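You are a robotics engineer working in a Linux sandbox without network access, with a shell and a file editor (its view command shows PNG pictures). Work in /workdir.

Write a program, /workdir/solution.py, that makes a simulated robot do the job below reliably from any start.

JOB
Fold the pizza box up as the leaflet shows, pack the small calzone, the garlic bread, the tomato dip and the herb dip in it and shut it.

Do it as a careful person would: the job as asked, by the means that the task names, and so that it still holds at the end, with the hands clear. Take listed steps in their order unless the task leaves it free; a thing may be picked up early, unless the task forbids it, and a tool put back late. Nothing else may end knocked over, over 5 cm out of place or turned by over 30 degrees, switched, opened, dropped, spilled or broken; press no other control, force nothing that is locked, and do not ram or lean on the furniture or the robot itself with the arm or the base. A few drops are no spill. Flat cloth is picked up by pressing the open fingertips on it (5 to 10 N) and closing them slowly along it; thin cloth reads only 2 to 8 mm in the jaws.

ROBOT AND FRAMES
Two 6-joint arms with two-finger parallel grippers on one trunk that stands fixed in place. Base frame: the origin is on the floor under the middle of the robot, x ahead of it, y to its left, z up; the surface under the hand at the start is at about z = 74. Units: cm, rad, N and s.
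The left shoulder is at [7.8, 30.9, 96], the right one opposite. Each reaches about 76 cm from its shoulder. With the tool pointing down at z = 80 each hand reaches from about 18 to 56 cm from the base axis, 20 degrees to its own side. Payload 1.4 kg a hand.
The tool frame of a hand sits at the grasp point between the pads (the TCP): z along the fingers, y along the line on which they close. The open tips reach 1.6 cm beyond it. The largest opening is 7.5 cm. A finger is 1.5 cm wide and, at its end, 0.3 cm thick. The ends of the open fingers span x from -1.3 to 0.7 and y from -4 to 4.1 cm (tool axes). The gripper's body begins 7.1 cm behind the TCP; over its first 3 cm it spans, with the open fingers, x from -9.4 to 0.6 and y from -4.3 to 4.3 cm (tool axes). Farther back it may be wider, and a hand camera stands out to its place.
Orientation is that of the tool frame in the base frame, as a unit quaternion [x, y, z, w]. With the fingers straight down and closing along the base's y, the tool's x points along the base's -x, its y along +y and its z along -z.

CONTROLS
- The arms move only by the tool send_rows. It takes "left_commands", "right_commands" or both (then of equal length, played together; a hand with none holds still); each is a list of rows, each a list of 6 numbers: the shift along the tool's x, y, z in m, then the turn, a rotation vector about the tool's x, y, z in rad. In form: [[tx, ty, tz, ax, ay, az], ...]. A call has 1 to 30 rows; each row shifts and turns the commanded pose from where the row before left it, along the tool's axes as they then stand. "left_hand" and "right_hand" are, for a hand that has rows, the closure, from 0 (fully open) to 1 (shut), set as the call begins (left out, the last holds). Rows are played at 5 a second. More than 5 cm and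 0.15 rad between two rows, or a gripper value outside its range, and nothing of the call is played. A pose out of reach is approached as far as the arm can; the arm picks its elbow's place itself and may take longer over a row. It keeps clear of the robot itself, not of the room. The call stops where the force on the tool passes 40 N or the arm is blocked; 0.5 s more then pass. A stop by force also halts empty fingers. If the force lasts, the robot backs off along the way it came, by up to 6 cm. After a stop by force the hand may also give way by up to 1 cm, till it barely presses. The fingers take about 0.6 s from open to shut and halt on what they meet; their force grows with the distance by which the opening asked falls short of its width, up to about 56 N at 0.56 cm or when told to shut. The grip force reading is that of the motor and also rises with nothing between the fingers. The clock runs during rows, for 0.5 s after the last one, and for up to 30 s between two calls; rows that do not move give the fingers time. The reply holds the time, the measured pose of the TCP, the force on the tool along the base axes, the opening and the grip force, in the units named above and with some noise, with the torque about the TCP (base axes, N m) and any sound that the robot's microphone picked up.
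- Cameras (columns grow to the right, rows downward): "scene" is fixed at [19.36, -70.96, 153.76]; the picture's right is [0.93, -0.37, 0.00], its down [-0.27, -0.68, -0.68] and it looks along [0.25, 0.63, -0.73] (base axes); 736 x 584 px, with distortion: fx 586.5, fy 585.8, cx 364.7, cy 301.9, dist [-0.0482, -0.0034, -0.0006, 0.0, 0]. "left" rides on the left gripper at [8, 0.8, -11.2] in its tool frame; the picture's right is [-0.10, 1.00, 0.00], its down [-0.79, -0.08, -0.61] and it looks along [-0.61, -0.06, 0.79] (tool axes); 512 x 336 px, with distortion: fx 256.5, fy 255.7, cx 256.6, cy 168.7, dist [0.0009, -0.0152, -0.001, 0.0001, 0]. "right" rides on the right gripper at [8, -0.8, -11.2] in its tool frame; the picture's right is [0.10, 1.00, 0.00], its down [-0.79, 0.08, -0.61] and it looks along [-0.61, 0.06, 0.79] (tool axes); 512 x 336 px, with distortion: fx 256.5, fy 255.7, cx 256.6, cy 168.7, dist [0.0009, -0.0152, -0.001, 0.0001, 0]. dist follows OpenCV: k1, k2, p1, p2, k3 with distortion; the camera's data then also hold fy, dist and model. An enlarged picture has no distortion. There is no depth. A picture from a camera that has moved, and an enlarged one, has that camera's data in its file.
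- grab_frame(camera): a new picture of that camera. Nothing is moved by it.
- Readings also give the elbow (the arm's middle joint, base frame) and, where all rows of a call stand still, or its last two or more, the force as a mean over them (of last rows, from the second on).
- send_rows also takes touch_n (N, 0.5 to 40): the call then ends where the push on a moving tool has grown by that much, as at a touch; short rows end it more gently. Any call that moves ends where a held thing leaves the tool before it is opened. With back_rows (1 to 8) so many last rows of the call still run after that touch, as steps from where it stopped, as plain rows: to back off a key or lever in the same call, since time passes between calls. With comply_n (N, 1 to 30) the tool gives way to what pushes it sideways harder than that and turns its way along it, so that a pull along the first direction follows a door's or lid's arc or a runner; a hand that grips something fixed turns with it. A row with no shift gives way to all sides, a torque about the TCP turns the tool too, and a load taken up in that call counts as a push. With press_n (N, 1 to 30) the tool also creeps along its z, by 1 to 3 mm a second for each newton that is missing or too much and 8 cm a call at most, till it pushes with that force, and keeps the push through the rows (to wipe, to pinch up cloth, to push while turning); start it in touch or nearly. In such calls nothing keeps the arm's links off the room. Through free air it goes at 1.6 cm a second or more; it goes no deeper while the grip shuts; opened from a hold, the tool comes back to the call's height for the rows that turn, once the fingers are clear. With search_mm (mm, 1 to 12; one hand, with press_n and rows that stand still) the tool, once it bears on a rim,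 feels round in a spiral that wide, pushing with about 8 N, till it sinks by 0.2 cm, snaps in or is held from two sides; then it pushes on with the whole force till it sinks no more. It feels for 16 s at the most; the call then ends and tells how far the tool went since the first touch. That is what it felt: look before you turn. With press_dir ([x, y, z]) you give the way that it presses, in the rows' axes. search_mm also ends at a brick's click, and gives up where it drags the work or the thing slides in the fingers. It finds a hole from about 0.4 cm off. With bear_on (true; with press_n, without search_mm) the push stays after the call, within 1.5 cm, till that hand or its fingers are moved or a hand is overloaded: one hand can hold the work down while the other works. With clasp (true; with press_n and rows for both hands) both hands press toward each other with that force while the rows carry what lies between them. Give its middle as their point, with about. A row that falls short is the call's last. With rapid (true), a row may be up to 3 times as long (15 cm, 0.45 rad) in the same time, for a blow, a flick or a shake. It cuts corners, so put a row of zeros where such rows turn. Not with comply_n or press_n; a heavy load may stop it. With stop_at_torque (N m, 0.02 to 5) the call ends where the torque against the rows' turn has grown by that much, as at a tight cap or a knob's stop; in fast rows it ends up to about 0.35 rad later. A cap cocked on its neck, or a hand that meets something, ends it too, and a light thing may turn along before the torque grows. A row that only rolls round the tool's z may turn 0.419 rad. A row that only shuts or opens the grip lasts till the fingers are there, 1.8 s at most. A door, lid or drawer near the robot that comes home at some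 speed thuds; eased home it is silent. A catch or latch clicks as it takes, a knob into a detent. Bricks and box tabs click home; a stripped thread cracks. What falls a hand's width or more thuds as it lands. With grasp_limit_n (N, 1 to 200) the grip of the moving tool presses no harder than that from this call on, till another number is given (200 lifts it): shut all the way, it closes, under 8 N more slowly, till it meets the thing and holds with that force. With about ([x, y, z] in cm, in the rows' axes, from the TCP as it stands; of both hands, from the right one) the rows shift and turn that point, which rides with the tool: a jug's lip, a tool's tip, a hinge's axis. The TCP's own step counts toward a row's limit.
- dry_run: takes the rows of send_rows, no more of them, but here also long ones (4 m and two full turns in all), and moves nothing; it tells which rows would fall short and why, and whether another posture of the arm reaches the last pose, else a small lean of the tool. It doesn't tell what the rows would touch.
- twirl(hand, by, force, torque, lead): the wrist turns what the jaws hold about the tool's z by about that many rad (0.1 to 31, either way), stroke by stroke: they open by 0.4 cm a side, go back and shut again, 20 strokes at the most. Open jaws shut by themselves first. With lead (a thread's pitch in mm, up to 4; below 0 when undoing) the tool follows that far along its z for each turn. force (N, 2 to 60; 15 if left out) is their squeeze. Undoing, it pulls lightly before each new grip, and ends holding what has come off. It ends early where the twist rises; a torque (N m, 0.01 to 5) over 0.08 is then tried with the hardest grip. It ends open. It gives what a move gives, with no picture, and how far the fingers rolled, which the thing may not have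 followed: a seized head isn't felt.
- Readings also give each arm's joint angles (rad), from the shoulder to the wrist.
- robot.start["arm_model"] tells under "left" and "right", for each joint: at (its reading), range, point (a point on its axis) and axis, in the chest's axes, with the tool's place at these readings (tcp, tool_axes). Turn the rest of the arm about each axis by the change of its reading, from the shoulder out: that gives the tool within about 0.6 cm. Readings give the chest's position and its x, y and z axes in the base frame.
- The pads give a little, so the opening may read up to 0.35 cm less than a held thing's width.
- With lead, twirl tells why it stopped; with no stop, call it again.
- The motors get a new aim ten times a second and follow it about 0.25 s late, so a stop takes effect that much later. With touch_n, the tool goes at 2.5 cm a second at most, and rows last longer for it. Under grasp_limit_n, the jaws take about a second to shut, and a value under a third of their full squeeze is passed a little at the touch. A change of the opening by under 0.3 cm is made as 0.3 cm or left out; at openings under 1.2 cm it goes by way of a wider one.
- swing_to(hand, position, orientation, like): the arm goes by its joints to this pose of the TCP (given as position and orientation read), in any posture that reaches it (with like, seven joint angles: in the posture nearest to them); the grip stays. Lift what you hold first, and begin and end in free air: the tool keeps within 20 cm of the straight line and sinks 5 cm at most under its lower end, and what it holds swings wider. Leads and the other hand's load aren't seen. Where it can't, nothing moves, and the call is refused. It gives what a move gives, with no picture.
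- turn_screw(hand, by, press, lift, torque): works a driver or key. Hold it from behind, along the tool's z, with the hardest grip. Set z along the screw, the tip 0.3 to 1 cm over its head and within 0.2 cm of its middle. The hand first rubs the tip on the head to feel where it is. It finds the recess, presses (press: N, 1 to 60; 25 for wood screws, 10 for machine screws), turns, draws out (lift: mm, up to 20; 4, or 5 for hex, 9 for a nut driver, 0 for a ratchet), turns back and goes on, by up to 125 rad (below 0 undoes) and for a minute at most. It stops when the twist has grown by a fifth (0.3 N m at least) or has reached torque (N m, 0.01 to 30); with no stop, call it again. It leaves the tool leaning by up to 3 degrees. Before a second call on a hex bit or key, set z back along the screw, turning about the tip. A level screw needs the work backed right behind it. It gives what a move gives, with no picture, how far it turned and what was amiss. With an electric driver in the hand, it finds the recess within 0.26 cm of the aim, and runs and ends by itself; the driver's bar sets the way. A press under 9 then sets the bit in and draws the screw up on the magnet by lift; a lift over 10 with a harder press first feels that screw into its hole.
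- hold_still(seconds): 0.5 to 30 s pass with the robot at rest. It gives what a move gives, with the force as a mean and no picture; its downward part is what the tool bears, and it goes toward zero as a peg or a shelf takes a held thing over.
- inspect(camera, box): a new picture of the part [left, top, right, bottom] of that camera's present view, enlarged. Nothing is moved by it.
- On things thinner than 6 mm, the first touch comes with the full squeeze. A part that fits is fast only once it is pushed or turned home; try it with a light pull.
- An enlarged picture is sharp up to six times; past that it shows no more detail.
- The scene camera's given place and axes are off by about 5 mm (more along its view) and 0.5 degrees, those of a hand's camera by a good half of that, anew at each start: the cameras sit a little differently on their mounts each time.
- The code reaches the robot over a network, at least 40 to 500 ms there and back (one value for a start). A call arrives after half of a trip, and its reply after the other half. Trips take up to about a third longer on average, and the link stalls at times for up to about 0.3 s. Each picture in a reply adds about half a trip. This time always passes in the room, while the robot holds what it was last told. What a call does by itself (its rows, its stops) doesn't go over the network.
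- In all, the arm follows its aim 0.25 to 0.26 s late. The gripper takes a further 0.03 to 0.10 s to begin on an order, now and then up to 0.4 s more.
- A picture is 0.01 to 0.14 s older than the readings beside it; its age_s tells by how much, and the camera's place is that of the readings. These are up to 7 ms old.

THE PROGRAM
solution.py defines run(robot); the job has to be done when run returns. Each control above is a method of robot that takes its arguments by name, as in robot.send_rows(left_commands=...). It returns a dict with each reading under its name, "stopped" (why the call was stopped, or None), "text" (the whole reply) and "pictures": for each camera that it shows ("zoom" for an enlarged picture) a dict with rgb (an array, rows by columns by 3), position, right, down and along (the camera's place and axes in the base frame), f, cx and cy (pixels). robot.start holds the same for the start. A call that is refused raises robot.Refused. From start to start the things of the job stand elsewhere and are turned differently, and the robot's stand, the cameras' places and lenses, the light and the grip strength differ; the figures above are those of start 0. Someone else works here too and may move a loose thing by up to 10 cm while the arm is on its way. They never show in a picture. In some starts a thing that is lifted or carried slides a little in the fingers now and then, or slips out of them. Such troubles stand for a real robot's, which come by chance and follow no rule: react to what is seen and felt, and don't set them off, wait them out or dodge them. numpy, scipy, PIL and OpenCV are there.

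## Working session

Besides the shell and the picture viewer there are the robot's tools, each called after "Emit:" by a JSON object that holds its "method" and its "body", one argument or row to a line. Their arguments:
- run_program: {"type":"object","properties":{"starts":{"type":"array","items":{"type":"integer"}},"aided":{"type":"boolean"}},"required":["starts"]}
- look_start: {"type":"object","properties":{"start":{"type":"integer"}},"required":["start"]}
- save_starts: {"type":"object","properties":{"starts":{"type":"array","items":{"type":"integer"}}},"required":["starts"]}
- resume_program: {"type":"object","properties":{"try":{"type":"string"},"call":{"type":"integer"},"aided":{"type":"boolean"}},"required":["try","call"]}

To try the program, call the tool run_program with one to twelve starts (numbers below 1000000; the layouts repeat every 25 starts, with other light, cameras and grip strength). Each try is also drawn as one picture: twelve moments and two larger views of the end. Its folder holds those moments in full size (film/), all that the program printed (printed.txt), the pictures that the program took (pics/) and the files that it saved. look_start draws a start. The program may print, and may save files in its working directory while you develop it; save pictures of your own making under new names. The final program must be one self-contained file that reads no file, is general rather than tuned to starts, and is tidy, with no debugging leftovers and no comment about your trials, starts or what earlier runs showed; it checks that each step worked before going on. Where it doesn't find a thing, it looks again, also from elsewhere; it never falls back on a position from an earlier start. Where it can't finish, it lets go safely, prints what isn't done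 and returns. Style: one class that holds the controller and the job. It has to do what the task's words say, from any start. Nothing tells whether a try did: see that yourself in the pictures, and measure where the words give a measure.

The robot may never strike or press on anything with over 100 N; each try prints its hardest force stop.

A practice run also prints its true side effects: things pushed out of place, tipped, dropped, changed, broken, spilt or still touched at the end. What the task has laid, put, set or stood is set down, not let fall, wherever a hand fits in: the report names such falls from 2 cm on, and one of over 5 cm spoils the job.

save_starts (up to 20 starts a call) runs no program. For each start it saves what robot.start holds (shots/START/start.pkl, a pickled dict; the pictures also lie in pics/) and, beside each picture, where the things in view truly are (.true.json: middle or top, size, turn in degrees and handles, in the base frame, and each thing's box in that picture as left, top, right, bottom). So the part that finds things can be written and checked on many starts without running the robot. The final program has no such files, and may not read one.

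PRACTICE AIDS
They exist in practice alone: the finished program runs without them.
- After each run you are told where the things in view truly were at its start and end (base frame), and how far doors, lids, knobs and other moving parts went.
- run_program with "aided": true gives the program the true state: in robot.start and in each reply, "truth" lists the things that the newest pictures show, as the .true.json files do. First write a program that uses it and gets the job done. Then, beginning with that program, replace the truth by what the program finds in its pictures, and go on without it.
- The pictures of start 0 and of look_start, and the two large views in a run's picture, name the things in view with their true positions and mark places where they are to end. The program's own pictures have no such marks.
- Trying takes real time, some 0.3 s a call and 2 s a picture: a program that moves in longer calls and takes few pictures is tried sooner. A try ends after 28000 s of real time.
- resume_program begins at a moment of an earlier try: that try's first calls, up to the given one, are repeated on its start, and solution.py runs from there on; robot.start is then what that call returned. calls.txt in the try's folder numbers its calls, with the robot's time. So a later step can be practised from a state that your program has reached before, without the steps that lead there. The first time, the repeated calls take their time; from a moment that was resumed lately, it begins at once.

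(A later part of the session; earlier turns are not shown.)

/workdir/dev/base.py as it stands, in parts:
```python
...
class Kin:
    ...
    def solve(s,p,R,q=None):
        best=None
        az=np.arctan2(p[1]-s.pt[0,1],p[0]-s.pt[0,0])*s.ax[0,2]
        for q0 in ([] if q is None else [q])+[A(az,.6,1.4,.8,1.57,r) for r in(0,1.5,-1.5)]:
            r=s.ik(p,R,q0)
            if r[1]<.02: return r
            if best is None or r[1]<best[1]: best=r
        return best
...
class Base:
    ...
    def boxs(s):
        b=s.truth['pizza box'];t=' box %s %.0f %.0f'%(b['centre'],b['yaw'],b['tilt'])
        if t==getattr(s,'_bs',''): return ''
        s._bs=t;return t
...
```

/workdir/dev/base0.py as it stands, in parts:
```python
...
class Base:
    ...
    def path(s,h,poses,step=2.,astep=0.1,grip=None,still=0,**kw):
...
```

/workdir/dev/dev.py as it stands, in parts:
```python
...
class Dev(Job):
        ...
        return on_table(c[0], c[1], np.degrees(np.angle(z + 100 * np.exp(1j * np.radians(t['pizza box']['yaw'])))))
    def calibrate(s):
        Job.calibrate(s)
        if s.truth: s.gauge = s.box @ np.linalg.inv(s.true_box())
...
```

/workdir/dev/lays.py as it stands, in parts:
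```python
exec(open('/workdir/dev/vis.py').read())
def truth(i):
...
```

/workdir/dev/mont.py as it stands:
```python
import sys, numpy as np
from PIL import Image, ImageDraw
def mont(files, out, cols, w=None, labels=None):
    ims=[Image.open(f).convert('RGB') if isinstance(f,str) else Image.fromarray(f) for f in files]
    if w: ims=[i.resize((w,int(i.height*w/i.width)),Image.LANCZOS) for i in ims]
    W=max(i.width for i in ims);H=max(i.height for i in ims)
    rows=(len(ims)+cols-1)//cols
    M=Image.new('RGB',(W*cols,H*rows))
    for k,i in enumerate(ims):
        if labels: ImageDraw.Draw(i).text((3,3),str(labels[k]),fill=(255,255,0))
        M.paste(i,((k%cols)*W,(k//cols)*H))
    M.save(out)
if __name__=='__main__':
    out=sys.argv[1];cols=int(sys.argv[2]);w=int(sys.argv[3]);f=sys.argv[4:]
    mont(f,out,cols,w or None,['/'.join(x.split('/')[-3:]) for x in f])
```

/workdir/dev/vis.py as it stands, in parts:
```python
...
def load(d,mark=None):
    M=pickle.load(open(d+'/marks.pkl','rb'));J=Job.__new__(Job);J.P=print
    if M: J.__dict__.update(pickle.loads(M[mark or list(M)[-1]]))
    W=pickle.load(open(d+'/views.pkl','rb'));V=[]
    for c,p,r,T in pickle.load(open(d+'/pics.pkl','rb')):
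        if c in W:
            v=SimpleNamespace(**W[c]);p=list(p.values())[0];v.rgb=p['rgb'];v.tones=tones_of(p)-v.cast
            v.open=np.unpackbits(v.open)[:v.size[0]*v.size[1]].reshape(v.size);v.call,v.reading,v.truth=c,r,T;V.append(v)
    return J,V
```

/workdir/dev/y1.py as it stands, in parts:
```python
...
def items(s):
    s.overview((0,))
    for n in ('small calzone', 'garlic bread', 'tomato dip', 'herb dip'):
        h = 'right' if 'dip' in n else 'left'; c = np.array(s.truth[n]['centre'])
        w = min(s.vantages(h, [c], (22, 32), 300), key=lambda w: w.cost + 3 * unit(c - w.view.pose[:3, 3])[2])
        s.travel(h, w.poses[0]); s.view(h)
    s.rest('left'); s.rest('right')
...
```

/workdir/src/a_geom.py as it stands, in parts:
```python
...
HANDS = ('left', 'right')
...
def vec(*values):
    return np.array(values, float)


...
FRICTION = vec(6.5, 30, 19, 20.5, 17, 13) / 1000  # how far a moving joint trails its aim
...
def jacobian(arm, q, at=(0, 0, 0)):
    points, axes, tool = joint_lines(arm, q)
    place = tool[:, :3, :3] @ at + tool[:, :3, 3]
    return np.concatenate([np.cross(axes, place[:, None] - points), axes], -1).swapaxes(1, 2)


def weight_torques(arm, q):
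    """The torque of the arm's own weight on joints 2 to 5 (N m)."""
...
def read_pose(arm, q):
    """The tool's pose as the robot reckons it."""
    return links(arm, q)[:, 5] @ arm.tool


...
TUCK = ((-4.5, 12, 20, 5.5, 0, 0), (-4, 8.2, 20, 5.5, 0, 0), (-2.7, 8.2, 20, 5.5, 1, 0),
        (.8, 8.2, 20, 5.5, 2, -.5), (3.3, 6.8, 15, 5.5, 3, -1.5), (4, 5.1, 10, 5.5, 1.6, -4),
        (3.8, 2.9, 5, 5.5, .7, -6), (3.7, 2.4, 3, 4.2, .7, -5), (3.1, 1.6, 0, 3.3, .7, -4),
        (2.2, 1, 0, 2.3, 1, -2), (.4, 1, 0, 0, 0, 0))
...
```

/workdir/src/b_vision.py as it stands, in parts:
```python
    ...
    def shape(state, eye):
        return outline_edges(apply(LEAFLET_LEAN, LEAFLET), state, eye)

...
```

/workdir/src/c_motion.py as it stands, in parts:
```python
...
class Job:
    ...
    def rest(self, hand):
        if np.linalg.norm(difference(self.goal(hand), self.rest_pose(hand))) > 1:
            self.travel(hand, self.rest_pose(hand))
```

```bash
cd /workdir && for d in runs/066_start{6,7,19,22} runs/069_start{28,33,34,35,37,40,46,48,49}; do echo -n "$(basename $d) "; sed -n '/== press_wall_top/,/== fold_flap/p' $d/log.txt | grep -o '[lr]be=[0-9]*([0-9]*)' | tr '\n' ' '; grep -A1 '^ up ' $d/log.txt | grep -o '\(li\|ba\)=[-0-9]*\(([0-9]*)\)\?' | tr '\n' ' '; echo -n ' | '; grep '^ swung' $d/log.txt | head -1| grep -o 'e \[.*' ; echo; done | grep -v '^$'; python3 - <<'E'
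import pickle
P=pickle.load(open('/workdir/runs/069_start40/pics.pkl','rb'))
for c,p,r,T in P:
    if 806<=c<=853: print(c,list(p),{k[:14]:round(v['now']) for k,v in T.items() if 'now' in v and v['t']==c and ('back' in k or 'lid' in k or 'side' in k)})
E
```

```text
066_start6 li=54 ba=20 li=20(23)  | e [0. -0.1 -0.1] F [2 0 7] w0.87 ba=82 li=54
066_start7 li=50 ba=22 li=19(22)  | e [-0.2 -0. -0.3] F [2 0 8] w0.87 ba=83 li=50
066_start19 li=41 ba=21 li=19(18)  | e [-0. -0.1 -0.2] F [0 0 2] w0.86 ba=90 li=38
066_start22 li=53 ba=21 li=20(23)  | e [-0.2 -0.7 -0.1] F [0 0 0] w0.87 ba=70 li=58
069_start28 lbe=90(91) rbe=95(95) li=42 ba=23 li=17(18)  | e [-0.1 -0.1 -0.2] F [2 0 5] w0.87 li=40 ba=88
069_start33 lbe=97(97) rbe=93(94) li=43 ba=24 li=18(19)  | e [-0. -0.2 -0.1] F [1 0 3] w0.88 li=42 ba=87
069_start34 lbe=93(93) rbe=88(88) li=67 ba=11 li=30(29)  | e [-0.5 -1.5 -0.6] F [1 -6 5] w0.90 lbe=98 ba=32 li=81 rbe=105
069_start35 lbe=89(90) rbe=90(90) li=45 ba=24 li=16(20)  | e [-0. 0.2 -0. ] F [2 0 7] w0.87 ba=85 li=44
069_start37 lbe=97(97) rbe=95(94) li=47 ba=22 li=18(20)  | e [0.1 -0. -0.1] F [1 1 4] w0.88 li=44 ba=84
069_start40 lbe=96(96) rbe=95(94) li=62 ba=16 li=25(26)  | e [-0.1 -1.4 -0.4] F [0 -3 12] w0.90 li=81 ba=32 rbe=113
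069_start46 lbe=87(88) rbe=93(93) li=41 ba=25 li=16(18)  | 
069_start48 lbe=87(89) rbe=95(94) li=42 ba=24 li=18(19)  | e [0.1 -0.3 -0.2] F [1 0 0] w0.86 ba=85 li=42
069_start49 lbe=88(89) rbe=94(94) li=50 ba=20 li=19(21)  | e [-0.4 -0.1 -0.5] F [1 1 5] w0.87 li=50 ba=81
806 ['left'] {'left back ear': 96, 'back': 0, 'left side': 89, 'right back ear': 94, 'right side': 89}
817 ['right'] {'left back ear': 96, 'back': 0, 'left side': 89, 'right back ear': 94, 'right side': 89}
818 ['zoom'] {'left back ear': 96, 'back': 0, 'left side': 89, 'right back ear': 94, 'right side': 89}
819 ['left'] {'left back ear': 96, 'back': 0, 'left side': 89, 'right back ear': 94, 'right side': 89}
830 ['left'] {'lid': -2, 'left side': 89, 'right side': 89}
840 ['left'] {'lid': 62, 'left side': 89, 'right side': 89}
851 ['right'] {'lid': 26, 'left side': 89, 'right side': 89}
852 ['zoom'] {'lid': 26, 'left side': 89, 'right side': 89}
853 ['left'] {'lid': 26, 'left side': 89, 'right side': 89}
```

```bash
cd /workdir
for d in runs/066_start{6,19,22} runs/069_start{28,48,49,37}; do echo "## $(basename $d) "; sed -n '/== herb/,$p' $d/log.txt | sed 's/ [lr]fe=[0-9]*([0-9]*)//g; s/ \(in\|to\)=[0-9]*([0-9]*)//g' | grep -v swung | head -9 | cut -c1-130; done
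```

```text
## 066_start6 
== herb: call 1339, 1806 s, real 2264
look 1344 0.75 [40. -12.2 13.8]
look 1367 0.77 [39.8 -12.1 13.9] ba=7 li=20(20) fl=58(58)
 over 1390 r [0.1 -9. 4.1] e [0. 0. -0.1] F [-2 0 0] w3.97 fl=63 ba=90 li=64 lbe=90
look 1397 0.73 [40. -12.2 14.2] li=65(65) fl=58(58) lbe=84(90)
 cradle 1406 r [-0.2 -6.3 11. ] e [-0.2 -0.1 -0.7] F [0 -2 0] w4.88 fl=74 li=72
 cradle 1409 r [-0.2 -6.5 10.6] e [-0.2 -0.9 -0.9] F [-1 -3 2] w3.84 fl=80 ba=86 li=76
 cradle 1412 r [-0.2 -6.7 8.9] e [-0.2 -0.5 -0.6] F [0 -4 3] w3.82 li=82
 cradle 1415 r [-0.3 -6.9 6.6] e [-0.3 -0.3 -0.8] F [0 -2 1] w3.80 fl=91 li=85
## 066_start19 
== herb: call 1477, 1854 s, real 2341
look 1482 0.66 [43. -11.6 13.8]
look 1507 0.70 [43.1 -11.6 13.8] ba=5 li=17(16) fl=55(57)
 over 1530 r [-0.1 -8.8 4.2] e [-0.1 0.3 -0.1] F [-2 0 0] w3.98 li=64
look 1537 0.67 [43.6 -12.1 16.1] li=60(60) fl=53(52)
 cradle 1552 r [-0.4 -5.8 11. ] e [-0.4 0.4 -0.7] F [-1 -1 2] w4.90 lbe=90 ba=85 fl=78 rbe=90 li=73
 cradle 1555 r [-0.4 -5.9 10.7] e [-0.4 -0.3 -0.8] F [0 -3 2] w3.82 fl=91
 cradle 1558 r [-0.4 -6.5 8.6] e [-0.4 -0.3 -0.9] F [0 -2 1] w3.82 li=80
 cradle 1561 r [-0.4 -6.8 6.4] e [-0.4 -0.1 -1. ] F [-3 -1 0] w3.82 li=87
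## 066_start22 
== herb: call 1417, 1831 s, real 2161
look 1424 0.71 [42.9 11.8 166.4]
look 1443 0.72 [42.8 12.1 166.6] ba=4 li=22(21) fl=55(57)
 over 1466 l [-0.1 -8.9 4.1] e [0.1 0.1 -0.1] F [1 0 0] w4.00 ba=91 li=63
look 1473 0.77 [43. 12.2 166.5] li=62(63) fl=59(57)
 cradle 1486 l [-0.1 -6. 11.2] e [-0.1 0.2 -0.5] F [0 -2 1] w4.80 ba=87 fl=77 li=72
 cradle 1489 l [-0. -6. 10.5] e [-0. -0.4 -0.9] F [0 -3 2] w3.84 rbe=89 fl=92 li=75
 cradle 1492 l [0. -6.6 8.5] e [0. -0.4 -0.9] F [0 -3 3] w3.84 li=81
 cradle 1495 l [0.1 -6.9 6.2] e [0.1 -0.3 -1.2] F [0 -2 1] w3.81 li=88
## 069_start28 
== herb: call 1243, 1992 s, real 3061
look 1271 0.66 [40.1 -14.3 9.3] ba=4 li=17(16) fl=54(57)
 over 1294 r [0.1 -8.8 4.3] e [-0. 0.2 0.1] F [-3 0 1] w3.98 li=51 ba=91 lbe=100 rbe=100
look 1301 0.68 [40.2 -14.3 9.1] li=50(50) fl=58(58) lbe=92(99)
 cradle 1314 r [0.1 -6.3 11.4] e [0.1 -0.1 -0.2] F [0 -2 1] w4.90 li=67 fl=86
 cradle 1317 r [0. -6.4 10.9] e [0. -0.9 -0.5] F [0 -3 2] w3.82 lbe=95 fl=103 rbe=96
 cradle 1320 r [0.1 -7. 8.7] e [0.1 -0.8 -0.7] F [0 -3 1] w3.82 li=76 lbe=91
 cradle 1323 r [0. -7.3 6.6] e [0. -0.7 -0.8] F [0 -3 0] w3.82 li=83
look 1353 0.79 [40.2 -14.4 8.7] li=91(94) fl=54(86)
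## 069_start48 
== herb: call 1492, 1804 s, real 2867
look 1497 0.67 [39.7 -12.2 9.9]
look 1516 0.77 [39.6 -12.4 9.9] ba=5 li=18(17) fl=55(57)
 over 1539 r [-0.1 -9. 4.2] e [-0.2 0.1 -0. ] F [-1 0 0] w3.97 ba=90 li=61
look 1546 0.69 [39.7 -12.4 9.9] li=60(60) fl=51(52)
 cradle 1561 r [-0.2 -6.2 11.4] e [-0.2 0. -0.3] F [2 -1 1] w4.99 li=70 fl=78
 cradle 1564 r [-0.3 -6.2 10.7] e [-0.3 -0.6 -0.7] F [0 -3 2] w3.81 ba=85 li=75 fl=94 rbe=89
 cradle 1567 r [-0.3 -6.8 8.5] e [-0.3 -0.6 -1. ] F [0 -3 1] w3.81 li=81
 cradle 1570 r [-0.4 -7.2 6.4] e [-0.4 -0.5 -1. ] F [0 -3 2] w3.81 li=87
## 069_start49 
== herb: call 1438, 1645 s, real 2626
look 1443 0.81 [40. -12.1 9.4]
look 1472 0.75 [40. -11.8 9.5] ba=5 li=19(19) fl=59(56)
 over 1495 r [-0.4 -8.7 4.2] e [-0.4 0.4 -0. ] F [-2 0 1] w3.97 ba=91 lbe=94
travel miss right [-19. -32. -8. 22. 100. -5.]
look 1502 0.80 [40.1 -11.6 8.8] ERR [0.1 0.4 -0. ] li=51(51) fl=79(78)
 cradle 1513 r [-0.2 -6.1 10.8] e [-0.2 -0.2 -0.7] F [0 -3 1] w4.46 li=74 ba=85 fl=92 rbe=89
 cradle 1516 r [-0.2 -6.1 10.7] e [-0.2 -0.6 -0.7] F [0 -4 2] w3.78 fl=100
 cradle 1519 r [-0.4 -6.6 8.5] e [-0.4 -0.4 -0.9] F [0 -3 1] w3.78 li=80
## 069_start37 
== herb: call 1276, 1685 s, real 2665
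look 1304 0.75 [39.9 -11.8 3.7] ba=9 li=19(18) fl=57(56)
 over 1327 r [-0.1 -8.8 4.2] e [-0.1 0.3 -0. ] F [-2 0 0] w3.98 li=62 ba=91
look 1334 0.74 [38.5 -13.7 -5.1] li=42(42) fl=47(51)
 cradle 1347 r [-0.2 -5.6 11.5] e [-0.2 0.6 -0.2] F [2 0 1] w5.08 fl=68 li=72 ba=85
 cradle 1350 r [-0.2 -5.4 11.2] e [-0.2 0.1 -0.2] F [2 0 1] w3.78 fl=76 lbe=89 rbe=89
 cradle 1353 r [-0.3 -6. 8.9] e [-0.3 0.2 -0.5] F [0 0 1] w3.78 li=79
 cradle 1356 r [-0.4 -6.5 7.5] e [-0.4 0.2 0. ] F [0 -2 5] w3.77
look 1386 0.75 [38.5 -12.2 -6.4] li=82(82) fl=-15(-15) lbe=97(90) rbe=96(90)
```

```bash
cd /workdir && for d in runs/069_start{37,33,35}; do echo "## $(basename $d) "; sed -n '/== herb/,$p' $d/log.txt | sed 's/ [lr]fe=[0-9]*([0-9]*)//g; s/ \(in\|to\)=[0-9]*([0-9]*)//g' | grep -v swung | tail -n +4 | cut -c1-150 | head -22; done
```

```text
## 069_start37 
look 1334 0.74 [38.5 -13.7 -5.1] li=42(42) fl=47(51)
 cradle 1347 r [-0.2 -5.6 11.5] e [-0.2 0.6 -0.2] F [2 0 1] w5.08 fl=68 li=72 ba=85
 cradle 1350 r [-0.2 -5.4 11.2] e [-0.2 0.1 -0.2] F [2 0 1] w3.78 fl=76 lbe=89 rbe=89
 cradle 1353 r [-0.3 -6. 8.9] e [-0.3 0.2 -0.5] F [0 0 1] w3.78 li=79
 cradle 1356 r [-0.4 -6.5 7.5] e [-0.4 0.2 0. ] F [0 -2 5] w3.77
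look 1386 0.75 [38.5 -12.2 -6.4] li=82(82) fl=-15(-15) lbe=97(90) rbe=96(90)
FAIL 1388 shut:2173 RuntimeError: the lid does not stay shut
 end li=65 ba=83
look 1410 0.71 [38.5 -12.2 -6.4] ba=81(83) li=67(65) fl=-15(-15)
look 1415 0.75 [38.6 -12.1 -6.3]
FAIL 1415 shut:2151 swing_lid_over:2120 hold_front:1598 handle_way:1335 best:956 RuntimeError: the right hand cannot get at its work
 end
look 1437 0.72 [38.6 -12.3 -6.4] ba=79(83) li=68(64) fl=-19(-15) rbe=95(89)
look 1444 0.77 [38.6 -12.3 -6.3]
FAIL 1444 shut:2151 swing_lid_over:2120 hold_front:1598 handle_way:1335 best:956 RuntimeError: the right hand cannot get at its work
 end
## 069_start33 
 over 1375 r [-0.1 -8.8 4.2] e [-0. 0.2 -0. ] F [-2 0 1] w3.98 lbe=101 li=50 ba=91 rbe=101
look 1382 0.16 [41.6 -13.3 8.9] ERR [1.3 0.8 11.3] ba=90(79) li=73(58) fl=-8(91)
look 1385 0.60 [40.3 -14. -2. ] li=50(56) fl=70(65)
 cradle 1392 r [0. -5.2 11.4] e [0. 0.8 -0.2] F [2 0 1] w4.69 fl=74 li=72
 cradle 1395 r [0. -5.2 11.2] e [0. 0.4 -0.2] F [2 -1 0] w3.81 lbe=89 fl=80 rbe=89
 cradle 1398 r [-0. -5.7 9.1] e [-0. 0.5 -0.4] F [0 0 2] w3.81 li=79
 cradle 1401 r [-0.1 -6. 7.8] e [-0.1 0.7 0.4] F [0 -1 4] w3.67 fl=84
look 1431 0.87 [40.4 -12.2 -2.2] li=72(71) fl=-17(-14) lbe=96(89)
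FAIL 1433 shut:2173 RuntimeError: the lid does not stay shut
 end li=65
look 1455 0.82 [40.4 -12. -2.2] ba=82(83) li=66(65) fl=-10(-14) lbe=96(89)
look 1460 0.87 [40.3 -12.2 -2.2] lbe=96(89)
FAIL 1460 shut:2151 swing_lid_over:2120 hold_front:1598 handle_way:1335 best:956 RuntimeError: the right hand cannot get at its work
 end
look 1482 0.78 [40.4 -12.3 -2.3] ba=83(83) li=66(65) fl=-13(-14) lbe=96(89)
look 1489 0.83 [40.4 -12.2 -2.3] lbe=96(89)
FAIL 1489 shut:2151 swing_lid_over:2120 hold_front:1598 handle_way:1335 best:956 RuntimeError: the right hand cannot get at its work
 end
## 069_start35 
 over 1348 r [0. -8.8 4.2] e [-0. 0.2 -0. ] F [-1 0 1] w3.99 ba=90 li=62
look 1355 0.78 [39.9 -11.9 10.3] li=63(63) fl=44(52)
 cradle 1368 r [0. -6. 11.7] e [0. 0.3 -0.1] F [2 -1 1] w5.10 fl=66 li=70
 cradle 1371 r [0. -6.4 10.7] e [0. -0.9 -0.8] F [0 -2 2] w3.81 ba=86 fl=78 li=77
 cradle 1374 r [-0. -7. 8.9] e [-0. -0.8 -0.5] F [0 -3 5] w3.81 li=82
 cradle 1377 r [0.2 -7.1 7.6] e [0.2 -0.5 0.2] F [0 -4 6] w3.78 fl=89
look 1407 0.64 [38.9 -7.7 9.9] li=-20(48) fl=119(64)
FAIL 1409 shut:2173 RuntimeError: the lid does not stay shut
 end
look 1431 0.76 [38.8 -7.7 10. ] ba=47(48) li=48(48) fl=59(63)
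look 1436 0.71 [38.9 -7.8 9.9]
look 1457 0.70 [38.9 -7.9 9.8] ba=47 li=49(47) fl=62(63)
 over 1480 r [-0. -8.8 4.1] e [-0.1 0.2 -0.1] F [-3 0 1] w3.99 ba=90
look 1487 0.74 [38.9 -7.8 9.9] li=57(57) fl=61(63)
 cradle 1500 r [0.1 -6.2 11.5] e [0.1 -0.1 -0.1] F [3 -2 1] w4.80 fl=84 li=66
 cradle 1503 r [0.1 -6.3 11.1] e [0.1 -0.8 -0.4] F [1 -4 1] w3.84 fl=101
 cradle 1506 r [0. -7. 8.4] e [0. -0.8 -1.1] F [0 -3 2] w3.84 li=76
 cradle 1509 r [-0. -7.3 6.3] e [-0. -0.7 -1.1] F [0 -4 3] w3.81 li=83
look 1539 0.77 [38.9 -7.9 9.8] li=91(92) fl=72(88)
== shut: call 1541, 1862 s, real 3027
```

```bash
cd /workdir && cat > dev/swing2d.py <<'E'
import numpy as np, itertools
def e(a): return np.exp(1j*np.radians(a))
def pt(b,l,s): return 4.87*e(b)+(s-.3j)*e(b+l)
WING=np.array([(.7,0),(1,.9),(1.66,1.75),(2.56,2.5),(3.66,3.2),(5.3,4.1),(17,4.1)])
def sim(table,P,rest=(3,25)):
    mu,kb,ey,ez=P.T;n=len(P);err=ey+1j*ez
    rb=np.full(n,rest[0],float);rl=np.full(n,rest[1],float);b=rb.copy();l=rl.copy()
    edge=pt(*rest,19.3);pts=[edge-3.5-4.5j]+[pt(*t[:3]) for t in table];ff=[0]+[t[3] for t in table]
    anchor=np.full(n,np.nan);f=pts[0]+err;jam=np.full(n,99.);out=[]
    for k in range(len(pts)-1):
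        N=int(abs(pts[k+1]-pts[k])*400)+200
        for u in np.linspace(0,1,N):
            aim=pts[k]*(1-u)+pts[k+1]*u+err;push=ff[k]*(1-u)+ff[k+1]*u
            h=4.87*e(b);d=e(b+l);loc=(f-h)/d;pen=np.maximum(loc.imag+.3,0)*(loc.real>-.3)
            Fn=30*pen;anchor=np.where(pen>0,np.where(np.isnan(anchor),loc.real,anchor),np.nan)
            Ft=np.nan_to_num(np.clip(30*(loc.real-anchor),-mu*Fn,mu*Fn));anchor=loc.real-Ft/30
            F=(Ft+1j*Fn)*d
            Ml=(np.conj(f-h)*F).imag-.25*9.7*d.real;Mb=(np.conj(f)*F).imag-.25*(h+9.7*d).real
            rb=np.maximum(rb,.6*(b-13.2));rl=np.maximum(rl,.6*(l-13.2))
            tb=Mb-.75*kb*(b-rb);tl=Ml-.75*(l-rl)
            # relax in (back, total) coordinates
            db=(tb-tl)*.025;dt=tl*.025*np.minimum(1,(4.87/np.maximum(abs(loc),1))**2)
            t=b+l+dt;b=np.clip(b+db,0,90);l=t-b
            f=f+(2.5*(aim-f)+push-F)*.008
            ear=(-.35+4.7j-h)/d;hit=(ear.imag<np.interp(ear.real,*WING.T))&(ear.real>.7)
            jam=np.where(hit,np.minimum(jam,b),jam)
        out.append((b.copy(),l.copy(),loc.real))
    return out,jam
def show(table,rest=(3,25)):
    P=np.array(list(itertools.product((.4,.7,1,1.5),(1,1.3,1.7),(-.7,0,.7),(-.7,0,.7))))
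    out,jam=sim(table,P,rest);b,l,s=out[-1]
    for mu in (.4,.7,1,1.5):
        print(' mu',mu,*['kb%.1f: ba %2.0f-%2.0f li %2.0f-%2.0f s%.1f j%d |'%(k,b[m].min(),b[m].max(),l[m].min(),l[m].max(),s[m].mean(),(jam[m]<70).sum()) for k in (1,1.3,1.7) for m in [(P[:,0]==mu)&(P[:,1]==k)]])
if __name__=='__main__':
    print('old');show([(24,30,14.8,-1),(38,36,10.3,-1),(52,42,6.3,-2),(72,42,4.8,-3),(86,40,4.8,-3)])
    print('new');show([(24,30,14.8,-1),(28,34,9,-1),(30,34,2,-1),(50,34,2.5,-2+2j),(72,36,3.5,-3+2j),(86,36,5,-3+1j)])
E
OMP_NUM_THREADS=1 python3 dev/swing2d.py
```

```text
old
 mu 0.4 kb1.0: ba 69-80 li 53-54 s6.5 j0 | kb1.3: ba 57-67 li 68-70 s7.3 j9 | kb1.7: ba 41-49 li 85-89 s8.5 j9 |
 mu 0.7 kb1.0: ba 63-72 li 61-65 s7.3 j7 | kb1.3: ba 47-55 li 79-84 s8.5 j9 | kb1.7: ba 33-40 li 94-99 s9.6 j9 |
 mu 1 kb1.0: ba 53-60 li 73-79 s8.4 j9 | kb1.3: ba 38-44 li 89-95 s9.6 j9 | kb1.7: ba 26-32 li 100-106 s10.5 j9 |
 mu 1.5 kb1.0: ba 33-39 li 93-100 s10.6 j9 | kb1.3: ba 23-30 li 103-109 s11.4 j9 | kb1.7: ba 18-23 li 107-113 s11.6 j9 |
new
 mu 0.4 kb1.0: ba 72-81 li 46-49 s6.0 j0 | kb1.3: ba 66-75 li 51-56 s6.3 j0 | kb1.7: ba 55-61 li 63-74 s7.3 j6 |
 mu 0.7 kb1.0: ba 73-83 li 43-47 s5.7 j0 | kb1.3: ba 69-78 li 48-53 s5.8 j0 | kb1.7: ba 61-69 li 54-65 s6.2 j2 |
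 mu 1 kb1.0: ba 75-85 li 41-45 s5.3 j0 | kb1.3: ba 70-80 li 45-50 s5.3 j0 | kb1.7: ba 65-75 li 49-58 s5.4 j0 |
 mu 1.5 kb1.0: ba 76-86 li 42-44 s5.2 j0 | kb1.3: ba 70-78 li 47-57 s5.6 j0 | kb1.7: ba 63-69 li 53-66 s5.9 j3 |
```

```bash
cd /workdir && cat > /tmp/s.py <<'E'
import sys;sys.path.insert(0,'/workdir/dev')
from swing2d import *
T=[(24,30,14.8,-1),(28,34,9,-1),(30,34,1.5,-2),(55,34,1.6,-4+1j),(80,34,2.3,-6+1j),(88,36,5,-5+1j)]
for t in (T[:-1],T): print(len(t));show(t)
print('retry state');show(T[3:],(47,48))
E
OMP_NUM_THREADS=1 python3 /tmp/s.py
```

```text
5
 mu 0.4 kb1.0: ba 73-86 li 37-45 s3.2 j0 | kb1.3: ba 68-80 li 40-50 s3.3 j0 | kb1.7: ba 62-73 li 44-60 s3.5 j0 |
 mu 0.7 kb1.0: ba 75-88 li 37-42 s2.8 j0 | kb1.3: ba 69-83 li 40-46 s3.0 j0 | kb1.7: ba 63-75 li 46-52 s3.2 j0 |
 mu 1 kb1.0: ba 72-86 li 39-43 s3.2 j0 | kb1.3: ba 66-79 li 46-50 s3.7 j0 | kb1.7: ba 59-72 li 52-66 s4.1 j1 |
 mu 1.5 kb1.0: ba 62-74 li 49-70 s5.0 j3 | kb1.3: ba 54-65 li 55-81 s5.5 j6 | kb1.7: ba 47-55 li 67-87 s5.8 j8 |
6
 mu 0.4 kb1.0: ba 76-86 li 48-51 s6.5 j0 | kb1.3: ba 70-79 li 54-60 s6.8 j0 | kb1.7: ba 59-66 li 68-74 s7.7 j9 |
 mu 0.7 kb1.0: ba 78-88 li 45-49 s6.1 j0 | kb1.3: ba 73-82 li 50-55 s6.2 j0 | kb1.7: ba 64-73 li 58-67 s6.8 j5 |
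 mu 1 kb1.0: ba 79-89 li 43-47 s5.7 j0 | kb1.3: ba 75-85 li 47-52 s5.8 j0 | kb1.7: ba 67-78 li 52-67 s6.1 j1 |
 mu 1.5 kb1.0: ba 76-89 li 41-59 s5.5 j3 | kb1.3: ba 69-81 li 46-68 s5.9 j6 | kb1.7: ba 61-73 li 57-76 s6.3 j9 |
retry state
 mu 0.4 kb1.0: ba 68-75 li 63-68 s7.4 j3 | kb1.3: ba 66-72 li 66-71 s7.6 j8 | kb1.7: ba 63-68 li 68-75 s7.8 j9 |
 mu 0.7 kb1.0: ba 69-77 li 62-66 s7.1 j2 | kb1.3: ba 67-73 li 65-70 s7.3 j7 | kb1.7: ba 64-70 li 67-73 s7.4 j9 |
 mu 1 kb1.0: ba 70-78 li 61-65 s6.9 j4 | kb1.3: ba 68-75 li 64-68 s7.0 j8 | kb1.7: ba 65-71 li 66-71 s7.1 j9 |
 mu 1.5 kb1.0: ba 71-79 li 60-64 s6.6 j7 | kb1.3: ba 69-77 li 62-66 s6.6 j9 | kb1.7: ba 67-73 li 65-69 s6.7 j9 |
```

```bash
cd /workdir && cat > /tmp/f.py <<'E'
import pickle,glob,numpy as np
np.set_printoptions(precision=0,suppress=True,linewidth=200)
FR=np.array([6.5,30,19,20.5,17,13])
for d in sorted(glob.glob('runs/069*')):
    S=pickle.load(open(d+'/sent.pkl','rb'))
    for h in('left','right'):
        R=[s for s in S if s[1]==h and 'travel' in s[2][-1]]
        lag=np.array([s[3][-1]-s[8] for s in R])*1000;lead=np.array([s[5] for s in R])*1000
        f=[];b=[];sd=[]
        for j in range(6):
            p=lag[lead[:,j]>.99*FR[j],j];n=lag[lead[:,j]<-.99*FR[j],j]
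            f.append((np.median(p)-np.median(n))/2);b.append((np.median(p)+np.median(n))/2);sd.append(1.48*np.median(abs(np.r_[p-np.median(p),n-np.median(n)])))
        print(d[-2:],h[0],len(R),'fric',*['%2.0f'%x for x in f],' bias',*['%3.0f'%x for x in b],' sd',*['%1.0f'%x for x in sd])
E
python3 /tmp/f.py
```

```text
28 l 82 fric  8 22 17 18 13 11  bias  -3  -1  -0  -2   2  -2  sd 4 5 6 5 4 5
28 r 66 fric  6 23 16 21 14 10  bias  -0   1  -5  -0   1   3  sd 3 6 6 5 3 3
33 l 88 fric  4 19 16 20 13 12  bias  -1  -1   1  -4   1  -2  sd 3 7 6 6 3 4
33 r 81 fric  5 22 19 15 17 13  bias  -1   2  -3  -2  -1  -2  sd 3 8 6 4 2 4
34 l 97 fric  5 19 17 17 16  9  bias  -2  -1  -3  -5  -3   1  sd 7 10 8 16 9 6
34 r 77 fric  6 25 18 15 16 11  bias  -1  -1  -9   2  -1  -1  sd 3 7 6 6 4 4
35 l 86 fric  7 21 14 16 17 13  bias  -1  -2   2  -4   1  -0  sd 4 5 8 6 3 5
35 r 78 fric  5 23 15 19 18 11  bias   1  -6   3  -4   0   1  sd 3 8 7 6 3 4
37 l 90 fric  5 21 18 14 19 12  bias   1  -1  -2  -1  -1   2  sd 4 6 4 5 4 4
37 r 77 fric  7 24 18 19 17 10  bias  -1  -1  -1  -0  -0  -0  sd 4 6 5 6 2 5
40 l 92 fric  3 22 17 14 16 14  bias  -0  -6   2  -7   1   1  sd 5 10 9 7 5 6
40 r 76 fric  5 25 19 17 18 11  bias   0  -2  -1  -3  -1  -1  sd 4 6 6 7 2 3
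41 l 37 fric  3 21 17 15 16 12  bias  -2   3  -7  -1   1  -4  sd 4 7 9 7 3 4
41 r 29 fric  6 23 18 18 15 13  bias  -2  -2  -2  -2   1  -1  sd 4 9 6 6 4 4
43 l 52 fric  4 21 15 12 17 15  bias  -4   1  -1  -4  -1  -2  sd 5 5 5 7 3 5
43 r 81 fric  6 20 15 19 17 10  bias  -1  -5  -5   3  -2  -1  sd 4 11 6 7 3 6
45 l 46 fric  4 21 17 13 13 12  bias  -1   1   1  -4   0  -1  sd 3 6 7 6 5 4
45 r 44 fric  4 21 17 15 17 13  bias  -2   2  -5  -3  -0   3  sd 4 5 6 5 3 4
46 l 83 fric  4 22 19 18 16 11  bias  -1  -1   1  -5   2  -1  sd 3 5 6 6 3 4
46 r 59 fric  5 20 17 18 13  9  bias  -1  -0  -1  -3   0  -0  sd 3 7 4 4 3 4
48 l 82 fric  5 22 19 18 18 12  bias   0   3  -8  -1   1  -3  sd 4 8 8 7 3 4
48 r 71 fric  3 26 18 20 18 11  bias   1   2  -8   1   1   2  sd 4 6 7 6 3 5
49 l 95 fric  2 23 16 15 12 11  bias   1   1  -7   2   2   4  sd 4 6 9 8 3 4
49 r 72 fric  7 20 17 14 19 10  bias  -2   2  -3  -1  -1  -1  sd 3 6 7 6 3 4
```

```bash
cd /workdir && cat > /tmp/f2.py <<'E'
exec(open('/workdir/dev/vis.py').read())
np.set_printoptions(precision=0,suppress=True,linewidth=200)
D=[]
for d in sorted(glob.glob('runs/069*')):
    S=pickle.load(open(d+'/sent.pkl','rb'));M=pickle.load(open(d+'/marks.pkl','rb'));A=pickle.loads(M['calibrate'])['arms']
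    for h in HANDS:
        R=[s for s in S if s[1]==h and 'travel' in s[2][-1]]
        lag=np.array([s[3][-1]-s[8] for s in R])*1000;lead=np.array([s[5] for s in R])/FRICTION;q=np.array([s[8] for s in R])
        D.append((d[-2:]+h[0],lag,lead,q,np.c_[0*q[:,0],weight_torques(A[h],q),0*q[:,0]],A[h]))
def cv(X,y):
    H=X@np.linalg.solve(X.T@X+1e-2*np.eye(X.shape[1]),X.T);r=(y-H@y)/(1-np.diag(H));return 1.48*np.median(abs(r))
def feats(kind,j,lead,q,w,arm):
    one=np.ones(len(q));X=[lead[:,j],one]
    if 'q' in kind:X.append(q[:,j]-q[:,j].mean())
    if 'w' in kind:X.append(w[:,j]-w[:,j].mean())
    if 'l' in kind:X.append(abs(w[:,j])*lead[:,j])
    if 'm' in kind:
        for at in((0,0,0),(0,0,-15),(10,0,-10)):X.append(jacobian(arm,q,at)[:,2,j]/100)
    return np.array(X).T
for kind in('','q','w','l','qw','qwl','qwlm'):
    r=np.array([[cv(feats(kind,j,*x[2:]),x[1][:,j]) for j in range(6)] for x in D])
    n=[x[0] for x in D];print('%5s'%kind,r.mean(0).round(1).tolist(),r[n.index('34l')],r[n.index('40l')])
for x in D[::2]:
    print(x[0],*[np.linalg.lstsq(feats('qwl',j,*x[2:]),x[1][:,j],rcond=None)[0][[0,2,3,4][:4 if 0<j<5 else 2]].round(1).tolist() for j in range(6)])
E
OMP_NUM_THREADS=1 python3 /tmp/f2.py
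```

```text
      [4.2, 7.6, 6.8, 6.9, 4.2, 5.0] [ 7. 10.  9. 17. 15.  8.] [ 7. 11. 10.  9.  8.  6.]
    q [4.1, 7.6, 6.8, 6.9, 4.2, 5.1] [ 7. 11.  9. 17. 14.  9.] [ 7. 11. 10. 10.  9.  6.]
    w [4.2, 7.6, 6.6, 6.8, 4.2, 5.0] [ 7. 10.  9. 17. 14.  8.] [ 7. 11.  8.  9.  8.  6.]
    l [4.2, 5.6, 6.6, 6.9, 4.2, 5.0] [ 7. 12.  9. 17. 15.  8.] [ 7. 11. 10.  9.  8.  6.]
   qw [4.1, 7.4, 6.6, 6.9, 4.4, 5.1] [ 7. 10.  9. 17. 16.  9.] [ 7. 11.  8. 10.  9.  6.]
  qwl [4.1, 5.4, 6.7, 7.0, 4.5, 5.1] [ 7. 10.  9. 17. 16.  9.] [ 7. 11.  9. 10.  9.  6.]
 qwlm [4.1, 5.4, 6.7, 7.0, 4.5, 5.1] [ 7. 10.  8. 17. 16.  9.] [ 7. 10.  8. 10.  9.  6.]
28l [7.7, 0.4] [5.7, 1.6, -0.8, 2.5] [10.5, -4.7, 3.0, 1.4] [17.3, -4.5, -3.6, 2.3] [13.4, -0.9, 4.5, 2.0] [10.4, -0.1]
33l [3.9, 0.1] [9.3, -2.2, -0.8, 1.7] [19.3, -3.0, 3.2, -0.5] [15.1, -4.4, -2.5, 10.9] [11.9, 0.6, 3.6, 6.7] [11.5, 0.1]
34l [6.4, -0.5] [3.7, 41.3, -6.4, 2.2] [3.2, 6.7, 3.8, 2.8] [10.6, 8.9, 8.4, 13.1] [12.7, 32.8, 55.5, 16.4] [8.3, 1.9]
35l [6.1, 0.5] [11.8, -17.3, 1.6, 1.6] [9.0, -2.7, -1.3, 1.0] [16.7, -0.0, -0.1, -1.7] [15.4, 6.0, 9.0, 6.6] [12.4, -0.3]
37l [4.4, -0.9] [8.4, -9.5, 1.2, 1.6] [10.9, 6.8, -0.7, 1.0] [11.8, 3.2, 8.1, 6.7] [17.6, 5.3, 5.5, -0.5] [11.2, -0.0]
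40l [4.1, 0.9] [13.2, 16.9, -2.7, 1.2] [13.4, -3.8, 4.9, 0.7] [15.3, 3.1, -0.8, -3.0] [15.9, 19.9, 34.4, 0.3] [13.2, -1.1]
41l [3.6, -3.2] [2.5, 18.7, -3.0, 2.9] [42.5, 11.7, 8.7, -4.8] [16.6, 1.3, -6.5, -6.4] [14.8, -6.7, -10.3, 5.4] [9.9, 1.6]
43l [4.6, 0.8] [8.2, -2.7, -1.7, 2.5] [3.9, -4.2, 2.8, 2.7] [9.9, -4.4, -5.1, 2.9] [13.9, 12.6, 21.6, 11.1] [14.3, -0.0]
45l [3.4, 1.1] [10.4, -0.4, -0.6, 1.7] [15.3, -2.3, 3.3, 0.5] [11.3, -0.6, 6.6, 5.3] [11.4, 10.8, 31.2, 18.9] [10.0, 1.3]
46l [4.3, -0.6] [9.1, -8.5, 0.2, 2.1] [-7.5, -2.6, -0.9, 5.2] [16.4, -4.4, -1.5, 5.0] [15.2, 4.6, 8.6, 5.3] [10.4, 0.7]
48l [5.3, -1.7] [4.6, -1.4, -0.1, 2.5] [21.3, 6.4, 4.0, -0.6] [9.5, -0.9, -2.2, 13.2] [18.1, 3.1, 8.8, 0.6] [11.2, -0.1]
49l [3.4, -3.9] [8.6, -30.7, 3.6, 2.1] [20.3, 2.7, -2.5, -1.1] [10.7, 6.7, 11.0, 9.2] [12.2, -0.5, 5.1, 0.4] [11.4, -0.3]
```

```bash
cd /workdir && cat > /tmp/f3.py <<'E'
exec(open('/workdir/dev/vis.py').read())
np.set_printoptions(precision=1,suppress=True,linewidth=200)
for d in sorted(glob.glob('runs/069*')):
    S=pickle.load(open(d+'/sent.pkl','rb'));M=pickle.load(open(d+'/marks.pkl','rb'));A=pickle.loads(M['calibrate'])['arms']
    for h in HANDS:
        R=[s for s in S if s[1]==h and 'travel' in s[2][-1]]
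        lag=np.array([s[3][-1]-s[8] for s in R]);lead=np.array([s[5] for s in R])/FRICTION;q=np.array([s[8] for s in R])
        fr=np.tile(vec(5,8,17,17,16,11.5),(len(q),1));fr[:,1]+=1.9*abs(weight_torques(A[h],q)[:,0])
        res=lead*fr/1000-lag
        J=jacobian(A[h],q);p=read_pose(A[h],q)[:,:3,3]-(35,0,85)
        G=np.tile(np.eye(6),(len(q),1,1));G[:,:3,3:]=np.cross(np.eye(3)[None],p[:,None]).swapaxes(1,2)
        X=np.linalg.solve(J,G);out=[]
        for idx in np.array_split(np.arange(len(q)),max(1,len(q)//12)):
            g=np.linalg.lstsq(X[idx].reshape(-1,6),res[idx].ravel(),rcond=None)[0]
            out.append((R[idx[-1]][0],g,1000*res[idx].std(),1000*(res[idx]-X[idx]@g).std()))
        if d[-2:]+h[0] in('34l','40l','37l'):
            print(d[-2:],h)
            for c,g,a,b in out: print('  ',c,g[:3],np.degrees(g[3:]),'%.0f %.0f'%(a,b))
        else: print(d[-2:]+h[0],*['%.0f'%o[2] for o in out],end=' | ')
E
OMP_NUM_THREADS=1 python3 /tmp/f3.py; echo; grep -h '!!' runs/069_start{34,40}/log.txt | cut -c1-330
```

```text
28l 4 5 6 5 6 8 | 28r 5 5 5 6 6 | 33l 5 7 7 6 6 5 8 | 33r 4 5 9 4 4 8 | 34 left
   48 [-0.1 -0.  -0. ] [-0.   0.  -0.1] 5 5
   284 [-0.1  0.  -0.1] [ 0.1  0.  -0.3] 5 5
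   388 [-0.1  0.1 -0.2] [ 0.1  0.1 -0.2] 6 5
   807 [-0.3  0.2 -0.5] [ 0.6  0.5 -0.3] 10 9
   952 [-0.6  0.4 -1.1] [1.8 1.5 0. ] 14 6
   1088 [-0.5  0.2 -0.9] [1.6 1.4 0. ] 12 5
   1282 [-0.4  0.4 -1.1] [ 1.6  1.5 -0. ] 12 4
   1613 [-0.5  0.4 -0.9] [ 1.4  1.4 -0. ] 14 4
34r 6 4 6 6 7 8 | 35l 5 5 7 7 5 5 6 | 35r 6 7 8 7 5 8 | 37 left
   48 [-0.1  0.1 -0.2] [0.1 0.3 0.1] 4 4
   216 [-0.2  0.  -0.3] [ 0.1  0.5 -0.1] 5 4
   459 [-0.1  0.1 -0.2] [0.1 0.4 0. ] 5 4
   759 [-0.1  0.1 -0.4] [ 0.4  0.4 -0.1] 6 5
   911 [-0.   0.1 -0.2] [ 0.2  0.4 -0.1] 6 4
   1067 [-0.1  0.1 -0.2] [0.1 0.4 0.1] 6 6
   1453 [-0.2  0.1 -0.2] [-0.   0.3 -0.1] 5 4
37r 5 5 6 6 6 10 | 40 left
   83 [-0.1  0.  -0. ] [-0.1  0.2 -0. ] 5 5
   280 [ 0. -0. -0.] [-0.2  0.4 -0.1] 8 6
   519 [-0.2  0.1 -0.1] [-0.1  0.6 -0. ] 7 5
   816 [-0.6  0.1 -0.7] [ 0.9  1.7 -0.2] 10 5
   975 [-0.4  0.2 -1. ] [ 1.2  1.8 -0. ] 15 5
   1155 [-0.3  0.1 -0.8] [ 0.8  1.3 -0.1] 12 9
   1525 [0.1 0.  0.1] [-0.   0.1  0.1] 8 7
40r 6 7 7 6 6 4 | 41l 7 7 6 | 41r 6 5 | 43l 5 6 5 13 | 43r 4 6 6 9 9 25 | 45l 4 8 7 | 45r 5 5 6 | 46l 4 5 5 6 5 7 | 46r 5 4 6 5 | 48l 6 8 7 6 6 7 | 48r 5 7 6 7 9 | 49l 4 8 7 10 11 8 9 | 49r 5 4 5 6 5 14 | 
!! 704 stopped in row 3 (right hand): the held thing left the tool; the comma
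!! 737 heard click, click
!! 640 stopped in row 3 (right hand): the held thing left the tool; the comma
!! 680 heard click, click
!! 1085 stopped in row 12 (left hand): the held thing left the tool; the comma
```

```bash
cd /workdir && cat > /tmp/f4.py <<'E'
exec(open('/workdir/dev/vis.py').read())
np.set_printoptions(precision=1,suppress=True,linewidth=200)
for kind in ('travel','follow'):
  L=[]
  for d in sorted(glob.glob('runs/069*')):
    if d[-2:] in('34','40','43'):continue
    S=pickle.load(open(d+'/sent.pkl','rb'));M=pickle.load(open(d+'/marks.pkl','rb'));A=pickle.loads(M['calibrate'])['arms']
    for s in S:
        if s[2][-2]==kind and not s[7].any() and abs(s[6]).max()<1e-3 and (kind=='travel' or s[2][0] in('back_off','lift_off','pick','take_aloft','hold_front','move_item')):
            L.append((1000*(s[3][-1]-s[8]),s[5]/FRICTION,np.r_[0,weight_torques(A[s[1]],s[8])[0],0]))
  lag,lead,w=map(np.array,zip(*L));print(kind,len(L),np.percentile(abs(w[:,1:5]),(5,50,95),axis=0).T.tolist().__repr__()[:0])
  for j in range(6):
    m=abs(lead[:,j])>.99;X=np.c_[lead[m,j],abs(w[m,j])*lead[m,j],np.ones(m.sum()),w[m,j]]
    r=least_squares(lambda c:np.r_[X@c-lag[m,j],.01*c],np.zeros(4),loss='soft_l1',f_scale=4)
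    print(j+1,r.x,'sd %.1f'%(1.48*np.median(abs(r.fun))),'torque',np.percentile(w[:,j],(5,50,95)))
E
OMP_NUM_THREADS=1 python3 /tmp/f4.py
```

```text
travel 1262 
1 [ 5.   0.  -0.6  0. ] sd 3.9 torque [0. 0. 0.]
2 [ 7.4  2.1 -0.3 -0.5] sd 4.6 torque [ 4.2  7.9 12.3]
3 [ 8.9  1.6 -8.5  1.2] sd 6.4 torque [4.1 5.2 5.7]
4 [15.3  3.8 -1.5  0.2] sd 6.5 torque [-0.1  0.3  1.1]
5 [15.5  2.9  0.4  0.6] sd 4.2 torque [-0.3  0.   0.4]
6 [11.1  0.  -0.3  0. ] sd 4.9 torque [0. 0. 0.]Traceback (most recent call last):
  File "/tmp/f4.py", line 11, in <module>
    lag,lead,w=map(np.array,zip(*L));print(kind,len(L),np.percentile(abs(w[:,1:5]),(5,50,95),axis=0).T.tolist().__repr__()[:0])
    ^^^^^^^^^^
ValueError: not enough values to unpack (expected 3, got 0)
```

```bash
cd /workdir && sed -i "s/s\[2\]\[-2\]==kind/s[2][-1]==kind/; s/s\[2\]\[0\] in(/s[2][1] in(/; s/for kind in ('travel','follow')/for kind in ('follow',)/" /tmp/f4.py && OMP_NUM_THREADS=1 python3 /tmp/f4.py
```

```text
follow 405 
1 [5.8 0.  0.1 0. ] sd 2.8 torque [0. 0. 0.]
2 [ 7.4  2.2  2.2 -0.7] sd 5.8 torque [ 4.1 10.2 13. ]
3 [11.   0.8 -9.8  1.4] sd 9.4 torque [3.9 5.  5.8]
4 [17.5  2.7 -0.6 -1. ] sd 7.1 torque [0.  0.2 1. ]
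5 [15.4  5.1  0.3  0.6] sd 3.6 torque [-0.2  0.   0.4]
6 [12.3  0.  -0.2  0. ] sd 4.1 torque [0. 0. 0.]
```

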